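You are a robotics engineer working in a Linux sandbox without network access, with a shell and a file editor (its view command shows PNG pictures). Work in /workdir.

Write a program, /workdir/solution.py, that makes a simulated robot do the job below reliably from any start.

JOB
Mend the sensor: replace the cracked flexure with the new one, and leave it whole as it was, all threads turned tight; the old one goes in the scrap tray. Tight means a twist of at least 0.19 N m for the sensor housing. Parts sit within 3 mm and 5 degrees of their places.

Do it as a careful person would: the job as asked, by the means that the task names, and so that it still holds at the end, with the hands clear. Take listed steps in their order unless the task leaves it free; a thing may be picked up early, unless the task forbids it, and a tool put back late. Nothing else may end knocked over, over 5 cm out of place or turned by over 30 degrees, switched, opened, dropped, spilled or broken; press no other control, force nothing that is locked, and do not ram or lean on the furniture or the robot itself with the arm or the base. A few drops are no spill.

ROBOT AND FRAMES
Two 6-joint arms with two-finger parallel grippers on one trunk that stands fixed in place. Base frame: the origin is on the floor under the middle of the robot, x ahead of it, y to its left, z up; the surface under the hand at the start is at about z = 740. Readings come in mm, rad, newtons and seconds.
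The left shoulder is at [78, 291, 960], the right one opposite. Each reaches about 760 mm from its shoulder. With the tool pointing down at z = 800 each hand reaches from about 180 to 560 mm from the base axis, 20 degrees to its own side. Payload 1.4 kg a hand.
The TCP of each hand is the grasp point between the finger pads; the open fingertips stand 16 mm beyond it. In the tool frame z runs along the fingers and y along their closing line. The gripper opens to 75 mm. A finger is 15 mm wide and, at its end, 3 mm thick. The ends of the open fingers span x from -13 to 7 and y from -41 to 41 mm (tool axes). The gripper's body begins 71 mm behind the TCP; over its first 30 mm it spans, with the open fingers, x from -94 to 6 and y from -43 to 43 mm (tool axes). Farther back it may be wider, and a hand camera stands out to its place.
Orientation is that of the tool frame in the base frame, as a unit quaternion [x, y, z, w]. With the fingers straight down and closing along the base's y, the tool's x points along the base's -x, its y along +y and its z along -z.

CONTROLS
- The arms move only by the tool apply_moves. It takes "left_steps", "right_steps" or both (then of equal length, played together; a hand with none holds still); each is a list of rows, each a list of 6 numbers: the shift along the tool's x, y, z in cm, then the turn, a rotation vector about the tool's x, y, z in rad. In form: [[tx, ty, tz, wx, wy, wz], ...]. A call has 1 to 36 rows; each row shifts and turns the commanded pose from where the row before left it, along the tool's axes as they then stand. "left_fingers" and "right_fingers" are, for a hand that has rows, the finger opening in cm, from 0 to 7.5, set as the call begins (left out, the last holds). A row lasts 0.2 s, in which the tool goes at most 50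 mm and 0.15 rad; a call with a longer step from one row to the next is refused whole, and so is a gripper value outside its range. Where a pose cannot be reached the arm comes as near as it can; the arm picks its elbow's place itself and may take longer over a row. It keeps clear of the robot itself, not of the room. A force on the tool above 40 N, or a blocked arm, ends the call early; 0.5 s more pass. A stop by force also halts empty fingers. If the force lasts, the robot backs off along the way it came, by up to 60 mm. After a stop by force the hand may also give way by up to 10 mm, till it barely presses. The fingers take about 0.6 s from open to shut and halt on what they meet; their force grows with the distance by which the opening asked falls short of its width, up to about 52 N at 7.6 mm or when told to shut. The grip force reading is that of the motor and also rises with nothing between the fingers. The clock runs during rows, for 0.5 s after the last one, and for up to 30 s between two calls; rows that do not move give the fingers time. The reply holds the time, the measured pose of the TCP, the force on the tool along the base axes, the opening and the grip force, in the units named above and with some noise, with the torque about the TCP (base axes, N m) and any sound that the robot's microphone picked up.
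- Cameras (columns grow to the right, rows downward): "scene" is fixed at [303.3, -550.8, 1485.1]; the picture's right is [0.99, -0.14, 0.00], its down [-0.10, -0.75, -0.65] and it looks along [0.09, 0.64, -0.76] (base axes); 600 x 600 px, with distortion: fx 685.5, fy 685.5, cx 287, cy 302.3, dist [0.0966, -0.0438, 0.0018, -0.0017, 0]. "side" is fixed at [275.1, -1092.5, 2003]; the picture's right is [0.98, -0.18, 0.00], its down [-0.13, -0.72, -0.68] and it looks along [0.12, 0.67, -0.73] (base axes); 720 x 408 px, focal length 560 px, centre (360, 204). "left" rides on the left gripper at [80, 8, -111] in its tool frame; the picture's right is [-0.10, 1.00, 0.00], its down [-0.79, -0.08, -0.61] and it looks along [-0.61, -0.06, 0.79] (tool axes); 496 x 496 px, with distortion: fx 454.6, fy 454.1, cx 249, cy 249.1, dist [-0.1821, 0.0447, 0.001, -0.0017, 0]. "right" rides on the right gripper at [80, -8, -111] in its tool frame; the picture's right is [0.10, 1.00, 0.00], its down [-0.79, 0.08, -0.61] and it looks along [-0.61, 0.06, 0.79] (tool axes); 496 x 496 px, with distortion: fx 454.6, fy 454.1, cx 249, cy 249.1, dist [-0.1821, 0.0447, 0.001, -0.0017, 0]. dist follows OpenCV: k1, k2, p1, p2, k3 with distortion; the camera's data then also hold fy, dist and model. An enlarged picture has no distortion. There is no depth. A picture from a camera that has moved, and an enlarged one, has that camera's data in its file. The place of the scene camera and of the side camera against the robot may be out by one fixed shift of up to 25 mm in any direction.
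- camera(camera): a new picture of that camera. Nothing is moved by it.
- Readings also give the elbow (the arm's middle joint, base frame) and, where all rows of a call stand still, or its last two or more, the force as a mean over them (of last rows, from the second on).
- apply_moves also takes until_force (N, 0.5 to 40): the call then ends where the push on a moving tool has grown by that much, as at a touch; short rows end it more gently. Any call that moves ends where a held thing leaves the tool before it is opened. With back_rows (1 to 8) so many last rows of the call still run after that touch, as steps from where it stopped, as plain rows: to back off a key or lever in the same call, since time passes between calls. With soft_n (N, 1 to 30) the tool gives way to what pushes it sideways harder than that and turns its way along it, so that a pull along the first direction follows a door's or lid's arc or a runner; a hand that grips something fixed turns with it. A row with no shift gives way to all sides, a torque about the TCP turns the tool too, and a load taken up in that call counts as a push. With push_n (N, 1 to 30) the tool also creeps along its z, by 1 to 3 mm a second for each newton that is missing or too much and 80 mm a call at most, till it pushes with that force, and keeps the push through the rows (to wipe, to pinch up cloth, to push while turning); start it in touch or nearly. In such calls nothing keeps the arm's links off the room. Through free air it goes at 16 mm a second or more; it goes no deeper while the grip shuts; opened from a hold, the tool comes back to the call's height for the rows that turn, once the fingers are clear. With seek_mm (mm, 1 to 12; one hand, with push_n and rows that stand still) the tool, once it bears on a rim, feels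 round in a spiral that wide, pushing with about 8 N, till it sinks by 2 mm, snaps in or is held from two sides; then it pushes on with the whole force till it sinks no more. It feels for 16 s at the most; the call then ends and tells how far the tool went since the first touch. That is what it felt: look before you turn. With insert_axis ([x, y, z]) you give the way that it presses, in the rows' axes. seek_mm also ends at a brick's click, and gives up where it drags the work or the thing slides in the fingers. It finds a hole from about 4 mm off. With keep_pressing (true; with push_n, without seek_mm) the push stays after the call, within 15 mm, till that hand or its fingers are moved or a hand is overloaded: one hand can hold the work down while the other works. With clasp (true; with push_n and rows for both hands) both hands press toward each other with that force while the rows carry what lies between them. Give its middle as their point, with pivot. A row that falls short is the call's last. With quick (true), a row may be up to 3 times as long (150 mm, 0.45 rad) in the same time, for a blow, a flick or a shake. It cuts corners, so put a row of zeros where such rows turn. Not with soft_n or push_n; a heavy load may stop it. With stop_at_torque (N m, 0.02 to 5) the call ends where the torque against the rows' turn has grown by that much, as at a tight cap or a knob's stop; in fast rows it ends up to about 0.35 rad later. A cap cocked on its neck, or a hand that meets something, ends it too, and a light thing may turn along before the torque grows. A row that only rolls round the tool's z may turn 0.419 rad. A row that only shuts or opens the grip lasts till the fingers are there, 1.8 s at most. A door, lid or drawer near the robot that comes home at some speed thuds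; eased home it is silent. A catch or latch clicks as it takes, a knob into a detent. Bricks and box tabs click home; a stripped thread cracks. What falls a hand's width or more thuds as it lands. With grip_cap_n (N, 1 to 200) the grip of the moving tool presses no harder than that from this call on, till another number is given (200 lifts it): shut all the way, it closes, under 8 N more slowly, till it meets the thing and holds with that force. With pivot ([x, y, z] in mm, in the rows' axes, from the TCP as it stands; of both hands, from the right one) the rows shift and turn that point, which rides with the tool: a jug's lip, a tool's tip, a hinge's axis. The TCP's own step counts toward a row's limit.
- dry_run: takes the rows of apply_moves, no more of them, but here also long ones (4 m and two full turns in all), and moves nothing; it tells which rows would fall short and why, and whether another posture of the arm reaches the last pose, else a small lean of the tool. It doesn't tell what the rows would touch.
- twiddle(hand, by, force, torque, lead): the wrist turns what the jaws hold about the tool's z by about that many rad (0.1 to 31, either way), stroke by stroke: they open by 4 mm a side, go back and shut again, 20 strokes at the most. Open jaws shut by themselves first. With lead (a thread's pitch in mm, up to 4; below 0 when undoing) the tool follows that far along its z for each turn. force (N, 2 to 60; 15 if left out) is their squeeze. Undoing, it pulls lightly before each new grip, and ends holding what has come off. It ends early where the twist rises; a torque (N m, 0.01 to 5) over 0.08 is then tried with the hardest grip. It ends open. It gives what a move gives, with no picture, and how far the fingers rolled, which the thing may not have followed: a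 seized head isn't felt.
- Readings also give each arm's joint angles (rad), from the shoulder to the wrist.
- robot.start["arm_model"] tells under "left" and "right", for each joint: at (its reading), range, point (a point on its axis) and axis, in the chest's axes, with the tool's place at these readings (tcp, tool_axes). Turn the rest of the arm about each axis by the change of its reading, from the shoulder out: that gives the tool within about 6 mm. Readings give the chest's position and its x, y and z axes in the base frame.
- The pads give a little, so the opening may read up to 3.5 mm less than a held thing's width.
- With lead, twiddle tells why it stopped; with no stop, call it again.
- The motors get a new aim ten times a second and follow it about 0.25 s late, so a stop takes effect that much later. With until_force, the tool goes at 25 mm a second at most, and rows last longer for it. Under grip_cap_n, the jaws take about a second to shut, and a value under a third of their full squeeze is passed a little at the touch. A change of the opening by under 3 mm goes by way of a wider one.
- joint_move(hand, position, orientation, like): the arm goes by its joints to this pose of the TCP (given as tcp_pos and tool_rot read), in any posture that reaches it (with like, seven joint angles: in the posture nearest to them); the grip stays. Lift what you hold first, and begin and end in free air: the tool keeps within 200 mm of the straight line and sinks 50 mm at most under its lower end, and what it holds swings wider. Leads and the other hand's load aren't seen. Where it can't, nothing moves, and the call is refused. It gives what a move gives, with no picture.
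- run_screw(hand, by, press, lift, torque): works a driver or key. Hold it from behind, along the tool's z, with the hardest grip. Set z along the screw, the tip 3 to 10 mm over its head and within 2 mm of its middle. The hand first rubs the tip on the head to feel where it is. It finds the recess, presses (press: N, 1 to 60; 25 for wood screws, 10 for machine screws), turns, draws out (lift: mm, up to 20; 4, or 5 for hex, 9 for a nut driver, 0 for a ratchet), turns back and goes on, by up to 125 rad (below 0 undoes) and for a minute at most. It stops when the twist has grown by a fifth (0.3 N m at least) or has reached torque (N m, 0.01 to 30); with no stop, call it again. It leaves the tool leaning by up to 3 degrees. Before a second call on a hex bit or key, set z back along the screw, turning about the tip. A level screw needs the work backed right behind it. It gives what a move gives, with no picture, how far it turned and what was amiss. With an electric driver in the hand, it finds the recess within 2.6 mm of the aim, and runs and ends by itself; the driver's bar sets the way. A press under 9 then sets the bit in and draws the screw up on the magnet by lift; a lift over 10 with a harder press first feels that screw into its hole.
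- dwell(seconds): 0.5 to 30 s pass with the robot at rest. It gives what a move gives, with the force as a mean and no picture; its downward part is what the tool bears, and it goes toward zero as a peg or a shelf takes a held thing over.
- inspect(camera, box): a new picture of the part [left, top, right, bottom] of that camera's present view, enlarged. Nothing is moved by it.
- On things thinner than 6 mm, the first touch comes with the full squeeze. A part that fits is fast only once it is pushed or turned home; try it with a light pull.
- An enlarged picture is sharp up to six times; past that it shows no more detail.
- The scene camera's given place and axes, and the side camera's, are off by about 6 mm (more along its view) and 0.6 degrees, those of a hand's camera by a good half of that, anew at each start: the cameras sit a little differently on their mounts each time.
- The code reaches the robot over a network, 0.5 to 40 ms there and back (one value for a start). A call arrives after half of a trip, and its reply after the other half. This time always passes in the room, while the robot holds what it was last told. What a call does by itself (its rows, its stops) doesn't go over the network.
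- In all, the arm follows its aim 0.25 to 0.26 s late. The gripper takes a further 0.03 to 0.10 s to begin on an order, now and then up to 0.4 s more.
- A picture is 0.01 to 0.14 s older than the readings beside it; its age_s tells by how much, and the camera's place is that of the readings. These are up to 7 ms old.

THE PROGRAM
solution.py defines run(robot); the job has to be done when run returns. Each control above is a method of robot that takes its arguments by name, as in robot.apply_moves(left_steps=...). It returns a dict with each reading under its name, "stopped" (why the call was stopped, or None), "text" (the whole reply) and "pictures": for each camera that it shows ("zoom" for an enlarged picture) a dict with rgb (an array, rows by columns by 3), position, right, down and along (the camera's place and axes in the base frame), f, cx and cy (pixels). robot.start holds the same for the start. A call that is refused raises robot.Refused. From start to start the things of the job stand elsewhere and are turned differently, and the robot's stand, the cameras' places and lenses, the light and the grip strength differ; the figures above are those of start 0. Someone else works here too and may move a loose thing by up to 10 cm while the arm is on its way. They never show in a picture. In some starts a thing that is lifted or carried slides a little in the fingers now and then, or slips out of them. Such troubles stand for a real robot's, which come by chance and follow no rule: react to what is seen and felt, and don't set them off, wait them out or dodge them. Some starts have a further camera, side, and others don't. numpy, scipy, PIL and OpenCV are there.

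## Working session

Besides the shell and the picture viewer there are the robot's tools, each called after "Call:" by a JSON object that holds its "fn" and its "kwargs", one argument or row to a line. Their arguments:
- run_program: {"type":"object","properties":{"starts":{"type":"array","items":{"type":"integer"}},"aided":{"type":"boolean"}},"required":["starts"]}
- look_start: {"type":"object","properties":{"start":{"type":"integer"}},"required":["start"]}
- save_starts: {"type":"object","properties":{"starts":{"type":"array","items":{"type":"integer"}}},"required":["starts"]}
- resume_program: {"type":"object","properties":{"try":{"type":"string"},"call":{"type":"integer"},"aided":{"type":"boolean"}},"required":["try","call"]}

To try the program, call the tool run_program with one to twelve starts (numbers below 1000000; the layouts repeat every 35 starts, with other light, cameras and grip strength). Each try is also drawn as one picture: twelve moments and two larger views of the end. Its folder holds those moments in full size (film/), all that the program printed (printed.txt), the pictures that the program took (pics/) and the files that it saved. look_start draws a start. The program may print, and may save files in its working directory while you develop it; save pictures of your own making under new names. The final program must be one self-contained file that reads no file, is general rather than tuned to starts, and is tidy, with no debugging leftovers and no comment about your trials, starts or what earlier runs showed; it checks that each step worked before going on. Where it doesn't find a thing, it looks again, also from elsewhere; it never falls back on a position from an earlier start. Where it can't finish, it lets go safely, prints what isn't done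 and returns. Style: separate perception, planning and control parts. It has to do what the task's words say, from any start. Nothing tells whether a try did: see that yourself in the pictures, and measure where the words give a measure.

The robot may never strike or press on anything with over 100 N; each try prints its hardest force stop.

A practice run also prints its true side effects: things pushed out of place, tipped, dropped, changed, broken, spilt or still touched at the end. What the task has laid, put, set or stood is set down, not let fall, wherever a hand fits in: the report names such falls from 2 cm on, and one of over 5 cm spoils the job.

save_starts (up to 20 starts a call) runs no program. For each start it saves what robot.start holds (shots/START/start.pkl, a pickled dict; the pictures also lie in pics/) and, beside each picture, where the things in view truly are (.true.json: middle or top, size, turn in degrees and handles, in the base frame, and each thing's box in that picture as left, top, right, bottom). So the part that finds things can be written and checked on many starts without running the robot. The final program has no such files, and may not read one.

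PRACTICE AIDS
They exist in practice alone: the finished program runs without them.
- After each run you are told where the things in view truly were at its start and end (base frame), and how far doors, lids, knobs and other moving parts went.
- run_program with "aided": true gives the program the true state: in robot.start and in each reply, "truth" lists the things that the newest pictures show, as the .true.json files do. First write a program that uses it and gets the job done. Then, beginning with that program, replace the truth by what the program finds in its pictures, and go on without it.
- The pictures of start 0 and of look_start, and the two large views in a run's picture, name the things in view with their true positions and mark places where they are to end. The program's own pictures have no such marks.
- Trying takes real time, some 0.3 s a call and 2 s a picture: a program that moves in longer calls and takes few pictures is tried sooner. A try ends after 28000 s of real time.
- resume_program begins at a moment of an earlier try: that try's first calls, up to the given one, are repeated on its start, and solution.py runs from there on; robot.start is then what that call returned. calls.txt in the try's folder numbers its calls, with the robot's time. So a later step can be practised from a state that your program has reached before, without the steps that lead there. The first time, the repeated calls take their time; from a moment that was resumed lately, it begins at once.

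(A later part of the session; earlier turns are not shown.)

```bash
cd /workdir; cat src/g_job.py
```

```text
# ======================================================================== handling

GRIP, TURNING_GRIP, HARD_GRIP = 40, 28, 45  # N
TIGHT = 0.33  # N m as read: the twist asked for, the joints' friction and a reserve
NUDGES = [(0, 0), (0, 0), (1.6, 0), (-1.6, 0), (0, 1.6), (0, -1.6)]


class Fitter(Worker):
    """Takes, carries, sets down and screws the sensor's parts."""

    def grip(self, hand, pile, force):
        hand.close(force)
        if abs(hand.gap - pile.width + 0.8) > 2.5:
            gap = hand.gap
            self.planner.failed.append((hand.side, hand.pose))
            hand.open(pile.opening)
            raise Trouble(f"the fingers shut to {gap:.0f} mm, not on the {pile.name}")

    def approach(self, hand, pile, grasp, unsure=()):
        """Bring the open fingers round a pile, looking at it on the way."""
        planned, fitted = pile.T, pile not in self.bench.piles
        self.travel(hand, backed(planned @ grasp, FAR), pile.opening, [planned @ grasp])
        for back in (NEAR, 0.0, None):
            view = self.sight(hand, unsure)
            if not fitted and not self.observe(view, pile, 130 if back else 0):
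                if back is not None:
                    self.planner.failed.append((hand.side, planned @ grasp))
                    self.lose(pile)
                    raise Trouble(f"the {pile.name} is not where it was")
            change = offset(planned, pile.T)
            if norm(change[:3]) > 15 or norm(change[3:]) > 0.2:
                raise Trouble(f"the {pile.name} lies otherwise than was thought")
            hand.make_up()
            if back is None:
                hand.settle(pile.T @ grasp, 1.0)
                note('at grasp', offset(pile.T @ grasp, hand.pose) * DEG)  #D
                held_up = norm(offset(hand.pose, pile.T @ grasp)[:3]) > 5
            else:  # one stop may be the joints' friction
                held_up = all(hand.go(backed(pile.T @ grasp, back), 10 if back else 5, until_force=12) for _ in (0, 1))
            if held_up:
                self.planner.failed.append((hand.side, planned @ grasp))
                hand.start_afresh()
                hand.retreat(20)
                raise Trouble(f"the fingers met something on the way to the {pile.name}")

    def lift(self, hand, pile):
        """Take the gripped pile out of what it sits in."""
        bench = self.bench
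        hand.load, hand.held = pile, centred(inv(hand.pose) @ pile.T, pile)
        pile.hints, pile.fallen, pile.misses = [Site("origin", pile.T, pile.depth)], False, 0
        bench.tower = [part for part in bench.tower if part not in pile.parts]
        bench.piles = [other for other in bench.piles if other is not pile]
        top = hand.pose[2, 3] + pile.depth + 17
        for _ in range(4):
            if not hand.shift(top - hand.pose[2, 3], 5, until_force=15):
                self.sight(hand)
                return
            hand.aim = displaced(hand.aim, offset(hand.aim, hand.reading) * [1, 1, 0, 0, 0, 0])
        raise Trouble(f"the {pile.name} does not come free")

    def fetch(self, hand, pile, grasp):
        self.use(hand)
        self.approach(hand, pile, grasp)
        self.grip(hand, pile, GRIP)
        self.lift(hand, pile)

    def lower(self, hand, tool, beyond):
        """Go down towards the pose tool until the load bears. Returns how high over it that was."""
        for force, pace in ((8, 3), (10, 1.5), (13, 1.5), (13, 1.5), (13, 1.5)):
            before = hand.pose[2, 3]
            touched = hand.go(raised(tool, -beyond), pace, until_force=force)
            height = hand.pose[2, 3] - tool[2, 3]
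            if not touched or height < 3 or (before - hand.pose[2, 3] < 2 and force > 10):
                break
        note('lowered', height, offset(tool, hand.pose) * DEG)  #D
        return height

    def bring(self, hand, site, turn):
        """Carry the load to its site and lower it until it rests there."""
        pile, snug, planned, held = hand.load, site.kind in ("base", "spares"), site.T, hand.held

        def tool(height, nudge=(0, 0)):
            return pose([*nudge, height]) @ spun(site.T, turn) @ inv(hand.held)

        def look():
            view = self.sight(hand)
            if norm(offset(held, hand.held)[3:]) > 0.3:
                raise Trouble(f"the {pile.name} has turned in the fingers")
            if site.kind in ("tray", "spares"):
                on_fixture = inv(getattr(self.bench, site.kind)) @ site.T
                if not self.observe_site(view, site.kind):
                    self.last_seen.append(site.T[:3, 3])
                    setattr(self.bench, site.kind, None)
                    raise Trouble(f"the {site.kind} is not where it was")
                site.T = getattr(self.bench, site.kind) @ on_fixture
                if apart(site.T, planned) > 20:
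                    raise Trouble(f"the {site.kind} lies otherwise than was thought")
            hand.make_up()

        pile.hints.append(Site(site.kind, spun(site.T, turn), site.depth))
        inject(self, hand, backed(tool(site.depth + 12), 18))  #D
        self.travel(hand, backed(tool(site.depth + 12), 18), then=[tool(site.depth + 5), tool(-6)])
        look()
        for nudge in NUDGES if snug else NUDGES[:1]:
            hand.go(tool(site.depth + 12, nudge), 8)
            if snug:
                look()
                hand.go(tool(site.depth + 4, nudge), 4)
                hand.settle(tool(site.depth + 4, nudge), height=False)
                if self.robot.truth: self.robot.camera(camera='scene'); note('over site', truth_of(self.robot, pile, hand.pose @ hand.held), offset(tool(site.depth + 4, nudge), hand.pose) * DEG)  #D
            height = self.lower(hand, tool(0, nudge), 7 if snug else 12)
            if height < (4.5 if snug else 7):
                return
            hand.shift(site.depth + 20 - height, 5)
        self.planner.failed.append((hand.side, tool(0)))
        pile.misses += 1
        if site.kind == "table":
            self.suspect(site.T[:3, 3], 50)
        raise Trouble(f"the {pile.name} does not go down into its place")

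    def release(self, hand, depth):
        """Open the fingers where the load now rests."""
        pile, hand.load = hand.load, None
        pile.T, pile.depth = hand.pose @ hand.held, depth
        self.bench.piles.append(pile)
        hand.open(pile.opening)

    def put(self, hand, site, turn):
        """Set the load down in its site, and see that it stays there."""
        pile = hand.load
        self.bring(hand, site, turn)
        self.release(hand, site.depth)
        if site.kind == "tray" or 0.1 < lean_of(site.T) < ON_SIDE:
            pile.T = at_height(levelled(pile.T, (0, 0, 0)), self.bench.floor(pile.T[:3, 3]))
        hand.retreat(45)
        further = (self.look_at(pile.T[:3, 3], 210, swing) for swing in (0.0, 0.7))
        if not any(view and self.observe(view, pile) for view in itertools.chain([self.sight(hand)], further)):
            self.lose(pile)
            raise Trouble(f"the {pile.name} is not seen where it was put")

    # ---- the housing's thread

    def turner(self, hand, pitch, yaw):
        """The tool's pose round the housing, as far as that is now unscrewed."""
        height = HOUSING.seat + np.clip(self.bench.unscrewed * LEAD, 0, THREAD_LENGTH)
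        return pose(self.bench.base[:3, 3] + height * UP) @ grasp_of(HOUSING, yaw, pitch)

    def swing(self, hand, pitch, yaw, push=0.0, held=True, **options):
        """Turn the tool round the housing to this yaw. Tells whether the twist asked for stopped it."""
        bench = self.bench
        start = yaw + wrap(yaw_of(hand.pose) - yaw) if abs(wrap(yaw_of(hand.pose) - yaw)) < 1 else self.unwound(hand)
        turns = np.linspace(0, yaw - start, int(abs(yaw - start) / 0.135) + 2)[1:]
        hand.trim = np.zeros(6)
        way = [raised(self.turner(hand, pitch, start + turn), held * turn * LEAD - push) for turn in turns]
        stopped = hand.follow(way, **options)
        if held:
            bench.unscrewed += (self.unwound(hand) if stopped else yaw) - start
        return stopped

    def unwound(self, hand):
        bearing = hand.chain.bearing(self.bench.base[:3, 3])
        return bearing + wrap(yaw_of(hand.pose) - bearing)

    def regrip(self, hand, pitch, yaw, force, look=True):
        """Let go of the housing, turn the open fingers back to this yaw and take it again."""
        hand.open(75)
        self.swing(hand, pitch, yaw, held=False)
        if look:
            self.sight(hand, [HOUSING])
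        hand.settle(self.turner(hand, pitch, yaw), 1.5)
        self.grip(hand, Pile([HOUSING], None), force)

    def reach_housing(self, hand, pitch, start, end):
        """Bring the open fingers round the housing, having seen the base from both ends of the stroke."""
        self.use(hand)
        for yaw in (end, (start + end) / 2):
            self.travel(hand, backed(self.turner(hand, pitch, yaw), FAR - 15), 75)
            self.sight(hand, [HOUSING] * (not self.bench.tight))
        grasp = grasp_of(HOUSING, start, pitch)
        pile = Pile([HOUSING], self.turner(hand, pitch, start) @ inv(grasp))
        self.approach(hand, pile, grasp, [HOUSING] * (not self.bench.tight))
        return pile

    def unscrew(self):
        """Turn the housing to the left until a light pull frees it, then lift it off."""
        bench, full = self.bench, THREAD_LENGTH / LEAD
        hand, pitch, low, high = self.planner.choose_arc(self.hands, self.busy)
        pile = self.reach_housing(hand, pitch, low, high)
        self.grip(hand, pile, HARD_GRIP if bench.tight else TURNING_GRIP)
        bench.tight = False
        for stroke in range(24):
            nearly = bench.unscrewed + high - low > full - 2
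            self.swing(hand, pitch, high, -2.5 * nearly, **({"stop_at_torque": 0.3} if nearly else {}))
            note('stroke', bench.unscrewed, hand.twist, truth_of(self.robot, pile, None, True))  #D
            if nearly:
                start = hand.pose[2, 3]
                hand.shift(13, 3, until_force=12)
                note('pull', hand.pose[2, 3] - start)  #D
                if hand.pose[2, 3] - start > 6:
                    pile.T = hand.pose @ inv(grasp_of(HOUSING, yaw_of(hand.pose), pitch))
                    pile.depth = TABLE + PIN_TOP - pile.T[2, 3]
                    return self.lift(hand, pile)
                hand.go(self.turner(hand, pitch, self.unwound(hand)))
            if bench.unscrewed > full + 12:
                break
            self.regrip(hand, pitch, low, TURNING_GRIP, stroke < 2)
        hand.open(75)
        raise Trouble("the housing does not come off its thread")

    def start_thread(self, hand):
        """Set the held housing on its thread, with the wrist wound back for the first stroke."""
        bench, site = self.bench, self.bench.seat(HOUSING)
        _, pitch, low, high = self.planner.choose_arc([hand], hand)
        turn = self.planner.choose_site(hand, [site], (low + high) / 2)[1]
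        if turn is None:
            raise Trouble("the housing cannot be brought to the base as it is held")
        self.bring(hand, site, turn)
        self.release(hand, site.depth)
        bench.tower.append(bench.piles.pop().foot)
        bench.unscrewed, bench.tight = THREAD_LENGTH / LEAD, False

    def screw(self):
        """Turn the housing to the right until it seats, then on until the twist shows it tight."""
        bench = self.bench
        hand, pitch, low, high = self.planner.choose_arc(self.hands, self.busy)
        pile = self.reach_housing(hand, pitch, high, low)
        self.grip(hand, pile, TURNING_GRIP)
        for stroke in range(24):
            stopped = self.swing(hand, pitch, low, 2.0 * (stroke < 2), stop_at_torque=0.22)
            note('stroke', bench.unscrewed, hand.twist, stopped, truth_of(self.robot, pile, None, True))  #D
            if stopped and self.tighten(hand, pitch, low, high):
                hand.open(75)
                return self.check_seat(hand)
            if bench.unscrewed < -12:
                break
            self.regrip(hand, pitch, high, TURNING_GRIP, stroke < 2)
        hand.open(75)
        raise Trouble("the housing does not get tight")

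    def check_seat(self, hand):
        """See that the tight housing has come all the way down; if not, take it off for a new start."""
        bench, pile = self.bench, Pile([HOUSING], raised(self.bench.base, HOUSING.seat))
        hand.retreat(FAR)
        seen = self.observe(self.sight(hand, [HOUSING]), pile)
        high = pile.T[2, 3] - TABLE - HOUSING.seat
        note('housing seat', seen, high, np.degrees(lean_of(pile.T)), bench.unscrewed)  #D
        if seen and high > 3.0 and bench.unscrewed > 6:
            self.unscrew()
            raise Trouble("the housing jammed before it was home")
        bench.unscrewed, bench.tight = 0.0, True

    def tighten(self, hand, pitch, low, high):
        """Turn on against the resistance that was met. Tells whether the twist stays high enough."""
        if self.unwound(hand) < low + 0.7:
            self.regrip(hand, pitch, (low + high) / 2, TURNING_GRIP, False)
        twists = []
        for _ in range(3):
            self.swing(hand, pitch, self.unwound(hand) - 0.22)
            twists.append(hand.twist)
        note('tighten', twists, truth_of(self.robot, Pile([HOUSING], None), None, True))  #D
        return min(twists[1:]) > TIGHT


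def centred(held, pile):
    """The pose of a pile in the tool's frame, with its middle drawn onto the fingers' middle."""
    return pose([0, -apply(held, (pile.foot.tip + 5) * UP)[1], 0]) @ held


# ============================================================================= job

MAX_STEPS, MAX_TROUBLES, MAX_REPEATS = 120, 16, 5


class Job(Fitter):
    """Works from the state of the bench towards the mended sensor, one checked step at a time."""

    def sites_for(self, pile):
        """Where a pile should go now; none if it is to wait on the table."""
        bench = self.bench
        if pile.parts == [OLD]:
            return bench.tray_sites()
        due = OLD not in bench.tower and pile.foot is MENDED[len(bench.tower)] and pile.misses < 2
        due &= not any(other is not pile and apart(other.T, bench.base) < 60 for other in bench.astray())
        due &= bench.tight or HOUSING not in bench.tower
        due &= pile.foot is STYLUS or pile.T is None or lean_of(pile.T) < ON_SIDE
        return [bench.seat(pile.foot)] if due else [bench.site("spares")] if pile.foot is STYLUS else []

    def spots(self):
        """Free spots on the table; the hand looks round for more while there are none."""
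        for x, y in ((-120, 90), (-120, -90), (90, -90), (90, 90)):
            spots = self.bench.free_spots()
            if spots and spots[0].price < 3.5:
                break
            self.look_at(apply(self.bench.base, [x, y, 0]), 300)
        return self.bench.free_spots()

    def choices(self, pile):
        """Lists of sites for a pile, the best first. Last of all it may be laid on its side, to be taken anew."""
        yield self.sites_for(pile)
        if pile.foot is STYLUS:
            yield [self.bench.site("spares")]
        spots, lean = self.spots(), lean_of(pile.T)
        for some in (spots[:5], spots[5:]) if pile.foot is not STYLUS else ():
            on_side = ON_SIDE < lean < OVERTURNED
            yield [site for spot in some for site in spot.variants(pile.foot)] if on_side else some
        if spots and len(pile.parts) == 1 and lean > ON_SIDE:
            yield self.planner.prone_sites(pile.foot, spots[:6])

    def take(self, pile):
        """Pick up a pile or, if it is hemmed in, one that stands in its way."""
        near = [other for other in self.bench.piles if other is not pile and other.T is not None
                and apart(other.T, pile.T) < 120 and not other.depth]
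        for wanted in [pile, *sorted(near, key=lambda other: apart(other.T, pile.T))]:
            for sites in self.choices(wanted):
                hand, grasp = self.planner.choose_grasp(wanted, sites, self.busy)
                if hand:
                    return self.fetch(hand, wanted, grasp)
        if pile in self.bench.piles:
            self.lose(pile)
        raise Trouble(f"no hand can take the {pile.name}")

    def place(self, hand):
        """Bring the load to where it belongs or, failing that, to a free spot on the table."""
        bench, pile = self.bench, hand.load
        choices = (self.planner.choose_site(hand, sites) for sites in self.choices(pile))
        site, turn = next((choice for choice in choices if choice[0]), (None, None))
        if site is None:
            pile.misses += 1
            raise Trouble(f"there is no room for the {pile.name}")
        if site.kind == "base" and pile.foot is HOUSING:
            return self.start_thread(hand)
        if site.kind == "table" and not pile.hints[0].depth:  # a detour, which is not to be made over and over
            self.planner.failed.append((hand.side, spun(site.T, turn) @ inv(hand.held)))
        self.put(hand, site, turn)
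        if site.kind == "base":
            miss = offset(site.T, pile.T)
            note('seated', pile.name, miss * DEG)  #D
            if norm(miss[:2]) > 3 or abs(miss[2]) > 4.5 or lean_of(pile.T) > 0.07:
                raise Trouble(f"the {pile.name} does not sit right")
            bench.piles.remove(pile)
            bench.tower += pile.parts
            self.planner.failed.clear()
        elif pile.misses > 1 and pile.foot.pinned:
            self.lose(pile)  # its rings may not lie as was thought, so they are looked at afresh, one by one
        elif pile.foot is OLD and len(pile.parts) > 1:
            bench.piles.remove(pile)
            bench.piles += [Pile([OLD], pile.T), Pile(pile.parts[1:], pile.T @ pile.place_of(SPACER), fallen=True)]
        pile.misses = 0

    def take_off_top(self):
        bench = self.bench
        top, new, socket = bench.tower[-1], bench.pile_of(NEW), bench.site("spares")
        if top is HOUSING:
            self.spots()
            return self.unscrew()
        if top is STYLUS and self.planner.hems_in(Pile([STYLUS], socket.T), new):
            return self.take(new)
        parts = [top] if top in (STYLUS, OLD) else bench.tower[1:]
        site = bench.seat(parts[0])
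        self.take(Pile(parts, site.T, site.depth))

    def scrapped(self):
        pile, tray = self.bench.pile_of(OLD), self.bench.tray
        if pile is None or pile.T is None or tray is None:
            return False
        return np.abs(apply(inv(tray), pile.T[:3, 3])[:2]).max() < 32 and pile.T[2, 3] < TABLE + TRAY_FLOOR + 8

    def step(self):
        """Do what comes next. Tells whether anything was left to do."""
        bench, holder = self.bench, next((hand for hand in self.hands if hand.load), None)
        if self.must_search():
            self.search()
        elif holder:
            self.place(holder)
        elif bench.astray():
            self.take(bench.astray()[0])
        elif OLD in bench.tower:
            self.take_off_top()
        elif not self.scrapped():
            self.take(bench.pile_of(OLD))
        elif HOUSING in bench.tower and not bench.tight:
            self.screw()
        elif bench.tower != MENDED:
            self.take(bench.pile_of(MENDED[len(bench.tower)]))
        else:
            return False
        return True

    def recover(self):
        """After a failed step: see whether each load is still in the fingers, and how."""
        for hand in self.hands:
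            if hand.load:
                snapshot(self.robot, 'recover')  #D
                try:
                    hand.play([hand.aim] * 3)
                    if hand.gap > 3 and hand.load.misses < 3:
                        self.sight(hand)
                        continue
                except Trouble:
                    pass
                self.let_go(hand)
                snapshot(self.robot, 'lost')  #D

    def let_go(self, hand):
        """Count the load as missing. What is still in the fingers is set down by feel first."""
        pile = hand.load
        pile.T = hand.pose @ hand.held
        self.lose(pile)
        if hand.gap > 3:
            hand.held, hand.blind = inv(hand.pose) @ raised(pile.T, pile.foot.tip - pile.height), True
            for stage in (self.carry_to_spot, self.feel_for_table):
                try:
                    stage(hand)
                except Trouble as trouble:
                    print(f"While setting down the {pile.name}: {trouble}.")
            self.suspect(hand.pose[:3, 3], 70)
        hand.load, hand.blind = None, False
        hand.open(pile.opening)
        hand.retreat(50)

    def carry_to_spot(self, hand):
        site, turn = self.planner.choose_site(hand, self.spots())
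        if site:
            self.travel(hand, raised(spun(site.T, turn), 15) @ inv(hand.held))

    def feel_for_table(self, hand):
        hand.load = None
        hand.start_afresh()
        self.lower(hand, hand.eased(hand.within_reach(at_height(hand.pose, TABLE + 14)[None]))[0], 0)

    def undone(self):
        """What is still missing of the job, in words."""
        if self.bench is None or OLD in self.bench.tower:
            return ["the cracked flexure is still in the sensor"]
        left = [f"the {part.name} is not fitted" for part in MENDED if part not in self.bench.tower]
        left += ["the housing is not tight"] * (not self.bench.tight)
        return left + ["the cracked flexure is not in the scrap tray"] * (not self.scrapped())

    def work(self):
        if not self.bench:  #D
            self.find_sensor()  #D
        self.find_sensor()  #F
        troubles, shaken = collections.Counter(), False
        for _ in range(MAX_STEPS):
            try:
                if shaken:
                    self.recover()
                shaken = False
                note('=== STEP', [p.name for p in self.bench.tower], [(p.name, None if p.T is None else p.T[:3, 3].round(1)) for p in self.bench.piles], [h.load and h.load.name for h in self.hands]); checkpoint(self, CALLS[0])  #D
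                if not self.step():
                    return
            except MISHAPS as trouble:
                note('!!! TROUBLE', trouble, '' if isinstance(trouble, Trouble) else 'CRASH ' + __import__('traceback').format_exc())  #D
                troubles[str(trouble)] += getattr(trouble, "weight", 1.0)
                if sum(troubles.values()) > MAX_TROUBLES or troubles[str(trouble)] > MAX_REPEATS:
                    raise
                print(f"Trying again: {trouble}.")
                shaken = True
        raise Trouble("too many steps")

    def withdraw(self):
        """Leave both hands empty and clear of the bench."""
        for hand in self.hands:
            for attempt in range(3):
                try:
                    if hand.load:
                        self.let_go(hand)
                    if attempt:
                        hand.start_afresh()
                        hand.retreat(40)
                    self.rest(hand)
                    break
                except MISHAPS as trouble:
                    print(f"The {hand.side} hand has not come to its rest: {trouble}.")


def run(robot):
    robot = Counted(robot)  #D
    job = Job(robot) if not RESUME else resumed(robot)  #D
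    job = Job(robot)  #F
    try:
        job.work()
        print("The sensor is mended and the cracked flexure lies in the scrap tray.")
    except MISHAPS as trouble:
        print(f"Given up: {trouble}. Not done: {'; '.join(job.undone())}.")
    job.withdraw()
    note('END')  #D
```

```bash
cd /workdir; cat src/d_control.py src/f_scout.py
```

```text
# ========================================================================= control

class Hand:
    """One arm. Its poses are the motors' readings, corrected by what its camera has shown of the base.

    A Kalman filter holds that correction as offsets of the joints, of the tool and of the arm's
    foot, and a rest that only counts near the anchor, the reading at the last sighting.
    """

    SPREAD = np.repeat([0.03, 1.0, 0.004, 15.0, 0.02, 0.04, 1.0, 0.005], [6, 3, 3, 3, 2, 1, 3, 3])
    PLAY = spread(0.25, 0.25, 0.25, 0.0012, 0.0012, 0.0012)
    TOOL, FOOT, REST = slice(6, 12), slice(12, 18), slice(18, 24)

    def __init__(self, robot, side):
        self.robot, self.side, self.chain = robot, side, Chain(robot.start, side)
        self.error, self.doubt = np.zeros(24), np.diag(self.SPREAD ** 2)
        self.read(robot.start)
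        self.aim, self.anchor, self.trim = self.reading, self.reading, np.zeros(6)
        self.mount, self.mounts = inv(self.reading) @ View(robot.start["pictures"][side]).place, []
        self.sightings = 0
        self.load = self.held = None  # the pile in the fingers, and its pose in the tool's frame
        self.blind = False  # whether the load is felt, but not recognised in the picture

    def read(self, reply):
        def value(name):
            return np.array(reply[f"{self.side}_{name}"], float)
        self.reading = pose(value("tcp_pos"), Rotation.from_quat(value("tool_rot")).as_matrix())
        self.joints, self.twist = value("joint angles")[self.chain.used], value("torque")[2]
        self.gap = float(value("finger_gap"))
        self.reply = reply  #D

    # ---- where the tool truly is

    def nearness(self, readings):
        return closeness(readings, self.anchor, 150, 0.7)

    def terms(self, joints, readings):
        """How each entry of the filter displaces the tool."""
        return np.concatenate([self.chain.sensitivity(joints), self.nearness(readings)[:, None, None] * np.eye(6)], 2)

    @property
    def pose(self):
        return displaced(self.reading, self.terms(self.joints[None], self.reading[None])[0] @ self.error)

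    @property
    def trunk(self):
        """The pose of the robot's own frame in the work frame."""
        shift, yaw = self.error[self.FOOT][:3], self.error[self.FOOT][5]
        return upright(shift + MIDDLE, yaw) @ pose(-MIDDLE)

    def as_read(self, poses):
        """The readings at which the tool is truly at these poses, and the joints' margin there."""
        readings, (joints, miss) = poses, self.chain.inverse(poses)
        for _ in range(2):
            readings = displaced(poses, -self.terms(joints, readings) @ self.error)
            joints, miss = self.chain.inverse(readings, joints)
        return readings, self.chain.margin(joints) - miss / 20

    def within_reach(self, poses):
        """The poses, drawn a little towards the shoulder where the arm would be overstretched."""
        poses = poses.copy()
        for _ in range(4):
            far = self.chain.inverse(self.as_read(poses)[0])[0][:, 2] < 0.41
            if not far.any():
                break
            poses[far, :3, 3] += 5 * unit((self.chain.shoulder - poses[far, :3, 3]) * [1, 1, 0])
        return poses

    def eased(self, poses):
        """The poses, turned about the TCP as far as it takes to keep the wrist off its stops."""
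        low, high = self.chain.limits[3:].T
        for _ in range(2):
            joints = self.chain.inverse(self.as_read(poses)[0])[0]
            allowed = np.c_[joints[:, :3], np.clip(joints[:, 3:], low + 0.09, high - 0.09)]
            turns = self.chain.forward(allowed)[0] @ self.chain.forward(joints)[0].transpose(0, 2, 1)
            poses = displaced(poses, np.c_[0 * poses[:, :3, 3], rotvec(turns)])
        return poses

    def carried_over(self):
        """The filter's state and doubt with the anchor moved here, and how that state displaces the tool."""
        keep, fresh = np.ones(24), np.zeros(24)
        keep[self.REST] = self.nearness(self.reading[None])[0]
        fresh[self.REST] = (1 - keep[self.REST] ** 2) * self.SPREAD[self.REST] ** 2
        terms = np.c_[self.chain.sensitivity(self.joints[None])[0], np.eye(6)]
        return self.error * keep, self.doubt * np.outer(keep, keep) + np.diag(fresh), terms

    def pose_doubt(self):
        _, doubt, terms = self.carried_over()
        return terms @ doubt @ terms.T + self.PLAY

    def learn(self, T, noise):
        """Take in that the tool is now truly at T, give or take the covariance noise."""
        miss, (error, doubt, terms) = offset(self.pose, T), self.carried_over()
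        surprise = miss @ np.linalg.solve(self.pose_doubt() + noise, miss)
        note('  learn', self.side, miss * DEG, 'surprise', surprise, 'noise', np.sqrt(np.diag(noise)) * DEG)  #D
        doubt[self.REST, self.REST] += np.diag(self.SPREAD[self.REST] ** 2) * np.clip(surprise / 15 - 1, 0, 10)
        gain = doubt @ terms.T @ np.linalg.inv(terms @ doubt @ terms.T + self.PLAY + noise)
        self.error, self.doubt, self.anchor = error + gain @ miss, doubt - gain @ terms @ doubt, self.reading
        self.sightings += 1

    def remount(self, mount):
        """Take in a measure of where the camera sits on the tool; the camera's own pose stays as it is."""
        self.mounts.append(mount)
        mean = displaced(self.mount, np.median([offset(self.mount, m) for m in self.mounts], 0))
        if self.sightings:
            self.error[self.TOOL] += offset(np.eye(4), self.mount @ inv(mean))
        self.mount = mean

    def look(self, picture=None):
        view = View(picture or self.robot.camera(camera=self.side)["pictures"][self.side])
        view.place = self.pose @ self.mount
        if self.gap > 73 and len(self.mounts) < 7:
            fingers = fit_mount(view, self.mount, self.gap)
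            note('  mount', self.side, fingers.share, (inv(fingers.T) @ view.place)[:3, 3])  #D
            if fingers.share > 0.75:
                self.remount(inv(fingers.T) @ view.place)
                view.place = self.pose @ self.mount
        block_gripper(view, self.pose, self.gap)
        return view

    # ---- moving

    def rows(self, start, aims):
        steps = [inv(last) @ aim for last, aim in zip([start, *aims], aims)]
        return {f"{self.side}_steps": [np.r_[step[:3, 3] / 10, rotvec(step[:3, :3])].tolist() for step in steps]}

    def paced(self, aims):
        """The aims, filled in so that no row is too long. A nearly straight elbow swings unless it turns slowly."""
        ends = np.array([self.aim, *aims])
        elbow = self.chain.inverse(ends)[0][:, 2]
        counts = np.abs(np.diff(elbow)) / np.maximum(0.025, 0.25 * (np.minimum(elbow[:-1], elbow[1:]) - 0.45))
        return [step for A, B, count in zip(ends, ends[1:], counts) for step in line(A, B, 45, 0.145, count)]

    def play(self, aims, gap=None, **options):
        """Go through aims (poses as read). Tells whether the force or the twist asked for ended the way."""
        aims = self.paced(aims)
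        if gap is not None:
            options[f"{self.side}_fingers"] = float(np.clip(gap, 0, 75)) / 10
        for first in range(0, len(aims), 36):
            start, part, width = self.aim, aims[first:first + 36], self.gap
            try:
                reply = self.robot.apply_moves(**self.rows(start, part), **options)
            except self.robot.Refused as refusal:
                raise Trouble(f"a move of the {self.side} hand was refused: {refusal}") from refusal
            self.read(reply)
            self.aim, stopped = part[-1], reply.get("stopped")
            trace(self, part, options)  #D
            if stopped and "row's line" in stopped:
                self.aim = min([start, *line(start, self.aim, 0.25)], key=lambda T: norm(offset(T, self.reading)[:3]))
            elif stopped or closeness(self.aim[None], self.reading, 15, 0.7)[0] < 1 / np.e:
                self.aim = self.reading
                if "amount asked" not in (stopped or ""):
                    raise Trouble(f"the {self.side} hand was stopped: {stopped or 'it fell short'}")
            if self.load and abs(self.gap - width) > 2.0:
                raise Trouble(f"the {self.load.name} has slipped")
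            if stopped:
                return True
        return False

    def aims(self, poses):
        return list(displaced(self.as_read(np.array(poses))[0], self.trim))

    def follow(self, poses, **options):
        aims = self.aims(poses)
        return self.play([*aims, aims[-1]], **options)

    def go(self, T, pace=15.0, **options):
        aim = self.aims([T])[0]
        return self.play([*line(self.aim, aim, pace), aim], **options)

    def retreat(self, distance):
        """Draw the tool back along the fingers, as far as the arm can."""
        way = self.eased(np.array(line(self.pose, backed(self.pose, distance), 15)))
        possible = np.cumprod(self.as_read(way)[1] > 0.03).sum()
        if possible:
            self.follow(way[:possible])

    def can_follow(self, poses):
        """Ask the robot about a way; of a long one, about evenly spread poses and those nearest to the limits."""
        poses = np.array(poses)
        spaced = np.linspace(0, len(poses) - 1, 30).astype(int)
        aims = self.aims(poses[np.union1d(spaced, np.argsort(self.as_read(poses)[1])[:6])])
        try:
            reply = self.robot.dry_run(**self.rows(self.aim, aims))
        except self.robot.Refused:
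            return False
        if reply.get(f"{self.side} hand would fall short"): note('  DRY', reply['text'][:300])  #D
        return not reply.get(f"{self.side} hand would fall short")

    def start_afresh(self):
        """Drop the trim, and trust the reading if the command has drifted away from it."""
        lag, self.trim = offset(self.reading, self.aim), np.zeros(6)
        if norm(lag[:3]) > 6 or norm(lag[3:]) > 0.025:
            self.aim = self.reading

    def make_up(self):
        """Add to later aims the lag that the joints' friction now causes, other than in height."""
        limit = np.array([6, 6, 0, 0.04, 0.04, 0.04])
        self.trim = np.clip(offset(self.reading, self.aim), -limit, limit)

    def settle(self, T, within=0.7, height=True):
        """Work the tool to T against the joints' friction, but against nothing stronger."""
        last = np.zeros(6)
        for slack in (1, 1, 1, 2, 3, 3):
            miss = offset(self.pose, T) * [1, 1, height, 1, 1, 1]
            aim = displaced(self.aim, miss * (0.5 if miss[:3] @ last[:3] < 0 else 1.0))
            there = max(norm(miss[:2]), abs(miss[2])) < slack * within and norm(miss[3:]) < slack * 0.015
            if there or norm(offset(self.reading, aim)[:3]) > 12:
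                break
            self.play([aim] * 2)
            last = miss
        self.make_up()

    def shift(self, dz, pace=10.0, **options):
        """Go straight up or down from where the tool is."""
        here, there = self.as_read(np.array([self.pose, raised(self.pose, dz)]))[0]
        aim = displaced(self.aim, offset(here, there))
        return self.play([*line(self.aim, aim, pace), aim], **options)

    def open(self, gap):
        self.play([self.aim] * 3, gap)

    def close(self, force):
        self.play([self.aim] * 5, 0, grip_cap_n=force)


# ================================================================= moving and looking

class Worker:
    """Moves one hand at a time about the bench and keeps the bench up to date with what it sees."""

    def __init__(self, robot):
        self.robot, self.hands = robot, [Hand(robot, side) for side in ("left", "right")]
        self.planner, self.bench = Planner(self.hands), None
        self.busy, self.clues, self.last_seen = None, {}, []

    def travel(self, hand, goal, gap=None, then=()):
        """Bring the hand to goal, provided that it could go on through the poses then."""
        hand.start_afresh()
        for way in self.planner.routes(hand, goal)[:3]:
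            if hand.can_follow([*way, *then]):
                hand.follow(way, gap=gap)
                return
        self.planner.failed.append((hand.side, goal))
        raise NoWay(f"the {hand.side} hand has no way to where it should go")

    def rest(self, hand):
        if norm(offset(hand.pose, self.planner.home(hand))[:3]) > 60:
            self.travel(hand, self.planner.home(hand))

    def use(self, hand):
        """Make room for this hand, and let it learn its errors if it is new to the work."""
        for other in self.hands:
            if other is not hand:
                self.rest(other)
        self.busy = hand
        for swing, pitch in ((0.0, 0.3), (0.9, 0.1), (-0.9, 0.1), (0.4, 0.0), (-0.4, 0.4)):
            if self.bench and hand.sightings < 4:
                self.look_from(hand, self.bench.base[:3, 3] + 25 * UP, 270, swing, pitch)

    # ---- one picture

    def sight(self, hand, unsure=(), picture=None):
        """A picture, with the hand's pose and its hold on its load brought up to date from it."""
        view = hand.look(picture)
        keep(view, 'sight', tool=hand.pose, held=hand.held, load=hand.load and [p.name for p in hand.load.parts], base=self.bench.base, tower=[p.name for p in self.bench.tower], gap=hand.gap)  #D
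        if hand.load and not hand.blind:
            self.measure_hold(hand, view)
        if hand.load:
            view = view.without([apply(hand.pose @ hand.held, solid.hull(1.5)) for solid in hand.load.solids])
        self.register(hand, view.without(self.hulls()), unsure)
        view.place = hand.pose @ hand.mount
        if hand.sightings:
            self.bench.bare |= bare_table(view, self.bench.base, Bench.HALF, Bench.STEP)
        return view

    def hulls(self, but=None):
        """The loose piles as convex bodies; for the sake of the pile but, what else may hide it instead of it."""
        bench = self.bench
        things = [(pile.T, pile.solids) for pile in bench.piles if pile.T is not None and pile is not but]
        if but and (but.T is None or apart(but.T, bench.base) > 60):
            things.append((bench.base, stacked(bench.tower, 0)[0]))
        if but and but.T is not None and not but.depth and bench.spares is not None:
            things.append((bench.spares, [SOCKET]))
        return [apply(T, solid.hull(2)) for T, solids in things for solid in solids]

    def register(self, hand, view, unsure):
        """Correct the hand's pose by the base, if that is in view."""
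        base, tool, model = self.bench.base, hand.pose, base_model(self.bench.tower, unsure)
        if view.shows(view.project(apply(base, model(apply(inv(base), view.place[:3, 3]))[0]))).sum() < 60:
            show(view, 'nobase')  #D
            return
        doubt = 4 * turned(hand.pose_doubt(), base[:3, :3].T)
        fit = best_fit(view, model, base, doubt, apply(inv(base), tool[:3, 3]), enough=0.72)
        if hand.sightings < 3 and not fit.holds(0.7, 130):
            fit = find_base(view, self.bench.tower, yaw_of(base) + np.array([-0.12, 0, 0.12]), unsure)
            if not (fit and fit.holds(0.65, 120)):
                show(view, 'basemiss', fit)  #D
                return
            fit = Fit(view, model, fit.T, doubt, NARROW, apply(inv(fit.T), tool[:3, 3]))
        note('  base', fit.share, fit.count); show(view, 'base', fit)  #D
        if fit.holds(0.58, 50):
            hand.learn(base @ inv(fit.T) @ tool, 9 * turned(fit.cov, base[:3, :3]))

    def measure_hold(self, hand, view):
        """See how the load sits in the fingers, and whether it still consists of the same parts."""
        pile = hand.load
        fit = fit_held(view, pile, hand.pose @ hand.held, hand.pose)
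        note('  hold', pile.name, fit.share, fit.count, offset(hand.held, inv(hand.pose) @ fit.T) * DEG)  #D
        if not fit.holds(0.5 if len(pile.parts) == 1 else 0.58, 40):
            show(view, 'holdmiss', fit); keep(view, 'holdmiss', guess=hand.pose @ hand.held, parts=[p.name for p in pile.parts])  #D
            raise Trouble(f"the {pile.name} is not seen in the fingers")
        hand.held = inv(hand.pose) @ fit.T
        show(view, 'held', fit)  #D
        tip = apply(inv(hand.held), FINGERTIP)[:, 2].min()

        def is_gone(part):
            place = pile.place_of(part)
            overlap = place[2, 3] + part.height - tip
            return overlap < -1 or (overlap < 2 and not band_share(view, part, fit.T @ place) > 0.5)

        gone = list(itertools.takewhile(is_gone, pile.parts[:-1]))
        if gone:
            self.lose(Pile(gone, fit.T, hints=pile.hints), np.inf)
            self.regroup(hand, pile.parts[len(gone):])
            raise Trouble(f"the {gone[-1].name} has slid out of the fingers")
        if pile.foot is SPACER and self.bench.tower == [OLD] and hangs_under(view, OLD, pile, fit.T):
            self.regroup(hand, [self.bench.tower.pop(), *pile.parts])
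            raise Trouble(f"the {OLD.name} has come along with the {SPACER.name}")

    @staticmethod
    def regroup(hand, parts):
        """Let the load consist of these parts."""
        place = hand.load.place_of(parts[0])
        hand.held = hand.held @ place
        hand.load = Pile(parts, hand.pose @ hand.held, hints=[site.above(place[2, 3]) for site in hand.load.hints])

    def lose(self, pile, within=50.0):
        """Count each part of a pile as missing; of the hints, those within so far of its last place stay."""
        bench, hints = self.bench, [site for site in pile.hints if apart(site.T, pile.T) < within]
        bench.piles = [other for other in bench.piles if other is not pile]
        self.suspect(pile.T[:3, 3], 200)
        for part in pile.parts[::-1]:
            sites = [site.above(part.seat - pile.foot.seat) for site in hints]
            bench.piles.append(Pile([part], None, hints=sites, fallen=True))

    def suspect(self, point, radius):
        """Note that something unknown may lie round this point."""
        self.bench.bare &= self.bench.away_from(point) > radius
        self.last_seen.append(point)

    def observe(self, view, pile, reach=0.0, least=0.6):
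        """Bring the pile's pose up to date; it may have been moved by up to reach. Tells whether it was seen."""
        view, guess, screens = view.without(self.hulls(pile)), pile.T, screens_of(pile, pile.depth)

        def sound(fit):
            clear = pile.foot is STYLUS and fit.holds(0.5, 60) and colours_match(view, pile, fit.T)
            return (clear or fit.holds(least, 40)) and not self.bench.occupied(pile, fit.T)

        fit = fit_pile(view, pile, guess, spread(3, 3, 2.5, 0.02, 0.02, 0.08), screens, 3)
        if fit.share < 0.72:
            fit = best_of([fit, fit_pile(view, pile, guess, spread(5, 5, 5, 0.12, 0.12, 0.15), screens, 12)])
        if pile.foot.pinned and len(pile.parts) == 1 and not pile.depth:
            fit = right_way_up(view, pile, rightly_turned(view, pile, fit))
        if reach and not sound(fit):
            fit = find_pile(view, pile, guess[:3, 3], reach, yaw_of(guess)) or fit
        note('  observe', pile.name, fit.share, fit.count, offset(guess, fit.T) * DEG, truth_of(self.robot, pile, fit.T))  #D
        show(view, 'observe', fit)  #D
        if not sound(fit):
            keep(view, 'obsmiss', guess=guess, parts=[p.name for p in pile.parts])  #D
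            return False
        pile.T = fit.T
        return True

    def observe_site(self, view, kind):
        """Bring the pose of the tray or the spares board up to date. Tells whether it was seen."""
        bench, refine = self.bench, fit_tray if kind == "tray" else fit_spares
        fit = refine(view.without(self.hulls()), getattr(bench, kind))
        if kind == "spares":  # a part that lies close may be behind the socket rather than before it
            fit = max(fit, refine(view, bench.spares), key=lambda fit: fit.holds(0.6, 35) * fit.merit)
        note('  site', kind, fit.share, fit.count, offset(getattr(bench, kind), fit.T) * DEG); show(view, kind, fit)  #D
        if fit.holds(0.6, 35):
            setattr(bench, kind, levelled(fit.T, [*SOCKET.xy, SOCKET.high] if kind == "spares" else [0, 0, 0]))
        return fit.holds(0.6, 35)

    # ---- searching

    def find_sensor(self):
        """Pin the work frame to the sensor's base."""
        def base_in(hand, picture=None):
            view = hand.look(picture)
            fit = find_base(view, AS_FOUND, np.arange(24) * np.pi / 24)
            note('find base', hand.side, fit and (fit.share, fit.count, fit.T[:3, 3])); show(view, 'find', fit)  #D
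            return [np.r_[fit.T[:2, 3], wrap(yaw_of(fit.T), np.pi)]] if fit and fit.holds(0.65, 120) else []

        pictures = [(hand, self.robot.start["pictures"][hand.side]) for hand in self.hands]
        found = [place for hand, picture in pictures for place in base_in(hand, picture)]
        for y, x, hand in itertools.product((40, 180, -100), (400, 500, 300), self.hands):
            if found:
                break
            self.use(hand)
            if self.reach_viewpoint(hand, np.array([x, y, TABLE]), 370):
                found, pictures = base_in(hand), []
        if not found:
            raise Trouble("the sensor was not found")
        x, y, _ = np.mean(found, 0)
        yaw = found[0][2] + np.mean([wrap(place[2] - found[0][2], np.pi) for place in found])
        self.bench = self.planner.bench = Bench(upright([x, y, TABLE], yaw))
        for hand, picture in pictures:
            self.gather(hand, self.sight(hand, picture=picture))

    def reach_viewpoint(self, hand, target, distance, swing=0.0, pitch=0.15):
        goal, cost = self.planner.viewpoint(hand, target, distance, swing, pitch)
        note('viewpoint', hand.side, target, cost, goal[:3, 3])  #D
        try:
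            if cost < HOPELESS:
                self.travel(hand, goal, None if hand.load else 75)
        except NoWay:
            return False
        return cost < HOPELESS

    def look_from(self, hand, target, distance, swing=0.0, pitch=0.15):
        """Look at a place and note clues to all that is missing."""
        if self.reach_viewpoint(hand, target, distance, swing, pitch):
            view = self.sight(hand)
            self.gather(hand, view)
            return view

    def look_at(self, target, distance, swing=0.0, pitch=0.15):
        """The same with the hand that is best placed for it; a hand that holds something stays in use."""
        def cost(hand):
            return self.planner.viewpoint(hand, target, distance, swing, pitch)[1] + 3 * (hand is not self.busy)

        hand = min([hand for hand in self.hands if hand.load] or self.hands, key=cost)
        self.use(hand)
        return self.look_from(hand, target, distance, swing, pitch)

    def missing(self):
        return [*(pile for pile in self.bench.piles if pile.T is None),
                *(kind for kind in ("tray", "spares") if getattr(self.bench, kind) is None)]

    def must_search(self):
        """Lost parts wait while a hand is full, or while something lies astray that may cover them."""
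        wait = self.bench.astray() or any(hand.load for hand in self.hands)
        return any(not (wait and isinstance(thing, Pile)) for thing in self.missing())

    def gather(self, hand, view):
        """Note where missing things seem to be."""
        if not hand.sightings:
            return
        bench, middle = self.bench, view.aim_at(TABLE)
        for thing in self.missing():
            if thing == "tray":
                T, score = match_patch(view, "red", (55, 55), TABLE + 12, middle, 260)
            elif thing == "spares":
                T, score = match_patch(view, "green", SPARES.high[:2], TABLE + SPARES.top, middle, 260)
            else:
                fits = [*self.at_hints(view, thing), find_pile(view.without(self.hulls(thing)), thing, middle, 260)]
                fit = best_of(fit for fit in fits if fit and bench.on_table(fit.T[:3, 3])
                              and not bench.occupied(thing, fit.T))
                T, score = (fit.T, fit.share - 0.15) if fit and fit.count > 30 else (None, 0)
                show(view, 'clue', fit)  #D
            note('  clue', getattr(thing, 'name', thing), score, None if T is None else T[:3, 3])  #D
            if score > 0.25:
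                self.clues.setdefault(thing, []).append((score, T))

    def at_hints(self, view, pile):
        """Fits of a lost pile in, or on the mouth of, the site that it came from or was meant for.

        A ring on the pins sits lower if the rings that belong under it are gone.
        """
        view, bench = view.without(self.hulls()), self.bench
        for site in pile.hints:
            on_pins = pile.foot.pinned and apart(site.T, bench.base) < 10
            lowest = TABLE + MENDED[len(bench.tower)].seat if on_pins else site.T[2, 3]
            for z in {*np.arange(site.T[2, 3], lowest - 3, -11), site.T[2, 3] + site.depth * pile.foot.pinned}:
                doubt = spread(4, 4, 8, 0.1, 0.1, 0.1)
                fit = fit_pile(view, pile, at_height(site.T, z), doubt, screens_of(pile, site.depth))
                if fit.T[2, 3] > lowest - 7 and colours_match(view, pile, fit.T):
                    yield fit

    def confirm(self, thing, T, swing):
        """Take a closer look at a clue."""
        bench, is_pile = self.bench, isinstance(thing, Pile)
        view = self.look_at(T[:3, 3], 210 if is_pile else 270, swing)
        if view is None:
            return
        if is_pile:
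            in_socket = thing.foot is STYLUS and lean_of(T) < 0.3
            depths = [site.mouth - T[2, 3] for site in thing.hints if apart(site.T, T) < 25]
            thing.T, thing.depth = T, max([(SOCKET.high - SOCKET.low) * in_socket, *depths])
            seen = self.observe(view, thing, 40, 0.7 if lean_of(T) > 0.2 else 0.62)
            seen = seen and colours_match(view.without(self.hulls(thing)), thing, thing.T)
            if not (seen and bench.on_table(thing.T[:3, 3])):
                thing.T = None
        elif thing == "tray":
            bench.tray = match_patch(view, "red", (55, 55), TABLE + 12, T[:3, 3], 70)[0]
            if not self.observe_site(view, "tray"):
                bench.tray = None
        else:
            board, score = match_patch(view, "green", SPARES.high[:2], TABLE + SPARES.top, T[:3, 3], 70)
            fit = best_of(fit_spares(masked, spun(board, turn), True)
                          for masked in (view, view.without(self.hulls())) for turn in (0, np.pi))
            note('  board', score, board[:3, 3], 'socket', fit.share, fit.count, fit.T[:3, 3]); show(view, 'socket', fit)  #D
            if score > 0.3 and fit.holds(0.6, 70):
                bench.spares = levelled(fit.T, [*SOCKET.xy, SOCKET.high])

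    def follow_clues(self, swing, least):
        for thing in self.missing():
            for _ in range(3):
                clues = sorted(self.clues.pop(thing, []), key=lambda clue: -clue[0])
                if thing not in self.missing() or not clues or clues[0][0] < least:
                    self.clues[thing] = clues if thing in self.missing() else []
                    break
                place = clues[0][1]
                self.confirm(thing, place, swing)
                self.clues[thing] = [clue for clue in self.clues.get(thing, []) + clues if apart(clue[1], place) > 30]

    def search(self):
        """Look round, first where things were last seen, until there is something to go on with."""
        around = [(-130, 0), (-90, -190), (-90, 190), (70, -170), (70, 170), (110, 0), (-190, -230), (-190, 230)]
        places = [*self.last_seen[::-1][:2], *(apply(self.bench.base, [x, y, 0]) for x, y in around)]
        for swing, distance in ((0.0, 340), (0.8, 280), (-0.8, 280)):
            for place in places:
                self.follow_clues(swing, 0.42)
                if not self.must_search():
                    return
                self.look_at(np.r_[max(place[0], 230), place[1], TABLE], distance, swing)
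            self.follow_clues(swing, 0.0)
        if self.must_search():
            raise Missing("not found: " + ", ".join(getattr(thing, "name", thing) for thing in self.missing()))
```

```bash
cd /workdir; cat dev/tr.sh dev/lg.sh; dev/tr.sh 044_start140 180 197; echo; dev/tr.sh 044_start148 292 300
```

```text
#!/bin/bash
awk -v a=${2:-0} -v b=${3:-99999} '{n=substr($1,2)+0; if (n>=a && n<=b) print}' /workdir/runs/$1/trace.txt | sed -e 's/stopped in row/row/' -e 's/the force on the tool changed by as much as was asked.*/TOUCH/' | cut -c1-${W:-230}
#!/bin/bash
# lg.sh run_start [from] [to]
awk -v a=${2:-0} -v b=${3:-99999} '{n=substr($1,2)+0; if (n>=a && n<=b) print}' /workdir/runs/$1/log.txt | grep -v -E "learn|mount|clue|  base|head pan|viewpoint|SNAP" | sed -e 's/brass spacer + gauge board + pressure ring/STACK/g' -e "s/ [0-9]*s [0-9]*\]/]/" -e "s/cracked flexure/OLD/g; s/new flexure/NEW/g; s/brass spacer/S/g; s/gauge board/G/g; s/pressure ring/C/g; s/  */ /g" -e "s/'cracked flexure', 'brass spacer', 'gauge board', 'pressure ring'/OLD+3/" | cut -c1-${W:-210}
[181 342s] r n=21 fingers=6.6 p=[469.8  71.4 821.5] lag=[-0.9 -1.2  5.3 -0.5 -0.3 -0.7] yaw=71 F=[0.2, -0.4, 0.0] T=[-0.05, 0.02, -0.05] gap=66.3  
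[183 345s] r n=6 l_force=12 p=[480.   99.8 793.1] lag=[-1.  -0.8  6.3 -0.1 -0.   0. ] yaw=70 F=[-5.6, -5.0, 1.3] T=[0.0, 0.01, 0.07] gap=66.3  
[185 347s] r n=7 l_force=12 p=[485.9 120.2 772.4] lag=[ 0.4  0.9  6.8  0.3 -0.2 -0.1] yaw=71 F=[-5.9, -6.3, 1.3] T=[0.04, 0.0, 0.01] gap=66.3  
[187 349s] r n=3  p=[479.5 107.5 781.8] lag=[-2.2 -0.3 -5.4 -0.5  0.3 -0.3] yaw=71 F=[4.1, 4.9, -1.8] T=[0.04, 0.06, -0.02] gap=66.3  
[189 353s] r n=14 fingers=6.6 p=[434.8 116.2 817.7] lag=[-0.   0.5 -1.4  0.1 -0.2  0. ] yaw=10 F=[-1.3, -3.4, 0.0] T=[0.03, 0.04, 0.03] gap=66.3  
[191 356s] r n=6 l_force=12 p=[463.  116.1 783.8] lag=[-0.2 -1.8 -2.2 -0.4 -0.  -0.8] yaw=10 F=[1.0, 1.1, 0.8] T=[-0.08, 0.0, -0.07] gap=66.3  
[193 358s] r n=7 l_force=12 p=[476.7 120.2 767.1] lag=[-5.7 -2.5  1.8 -0.6  0.  -0.7] yaw=11 F=[-4.0, -4.8, -0.4] T=[0.01, -0.03, 0.03] gap=66.3 row 6 (right hand): TOUCH
[194 360s] r n=3 l_force=12 p=[480.  122.  768.2] lag=[-2.3 -0.7  2.7 -0.4 -0.2 -0.5] yaw=11 F=[-2.3, -2.9, 0.9] T=[-0.02, -0.01, -0.02] gap=66.3 row 3 (right hand): TOUCH
[195 361s] r n=3  p=[466.4 119.1 779.8] lag=[-0.8 -0.4 -3.3 -0.4  0.  -0.1] yaw=11 F=[4.3, 5.6, -1.9] T=[0.01, 0.01, 0.06] gap=66.3  
[197 368s] r n=27  p=[ 323.2 -319.  1137.9] lag=[-4.5  2.6  2.6 -0.2 -0.5 -0.9] yaw=1 F=[1.1, 0.4, 1.6] T=[-0.01, -0.04, -0.06] gap=66.3  

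[293 534s] l n=19 fingers=6.2 p=[291.4 211.7 835.1] lag=[-5.5  3.5  6.1  0.3  1.5  0.4] yaw=-30 F=[2.3, -2.2, 0.0] T=[0.04, 0.05, 0.05] gap=63.1  
[295 538s] l n=6 l_force=12 p=[310.6 200.8 796. ] lag=[-5.9  2.3  7.2  0.3  1.1 -0.1] yaw=-30 F=[0.4, 0.6, 1.5] T=[0.02, 0.06, 0.03] gap=63.1  
[297 540s] l n=7 l_force=12 p=[320.4 196.2 768.7] lag=[-4.7  2.2  6.8  0.3  1.1  0. ] yaw=-30 F=[0.2, 0.2, -1.3] T=[-0.01, 0.01, 0.01] gap=63.1  
[299 541s] l n=3  p=[314.3 198.7 786.3] lag=[-0.  -0.8 -1.1 -0.1 -0.1  0.1] yaw=-30 F=[2.6, -1.6, -1.5] T=[-0.03, -0.01, 0.03] gap=63.1  
```

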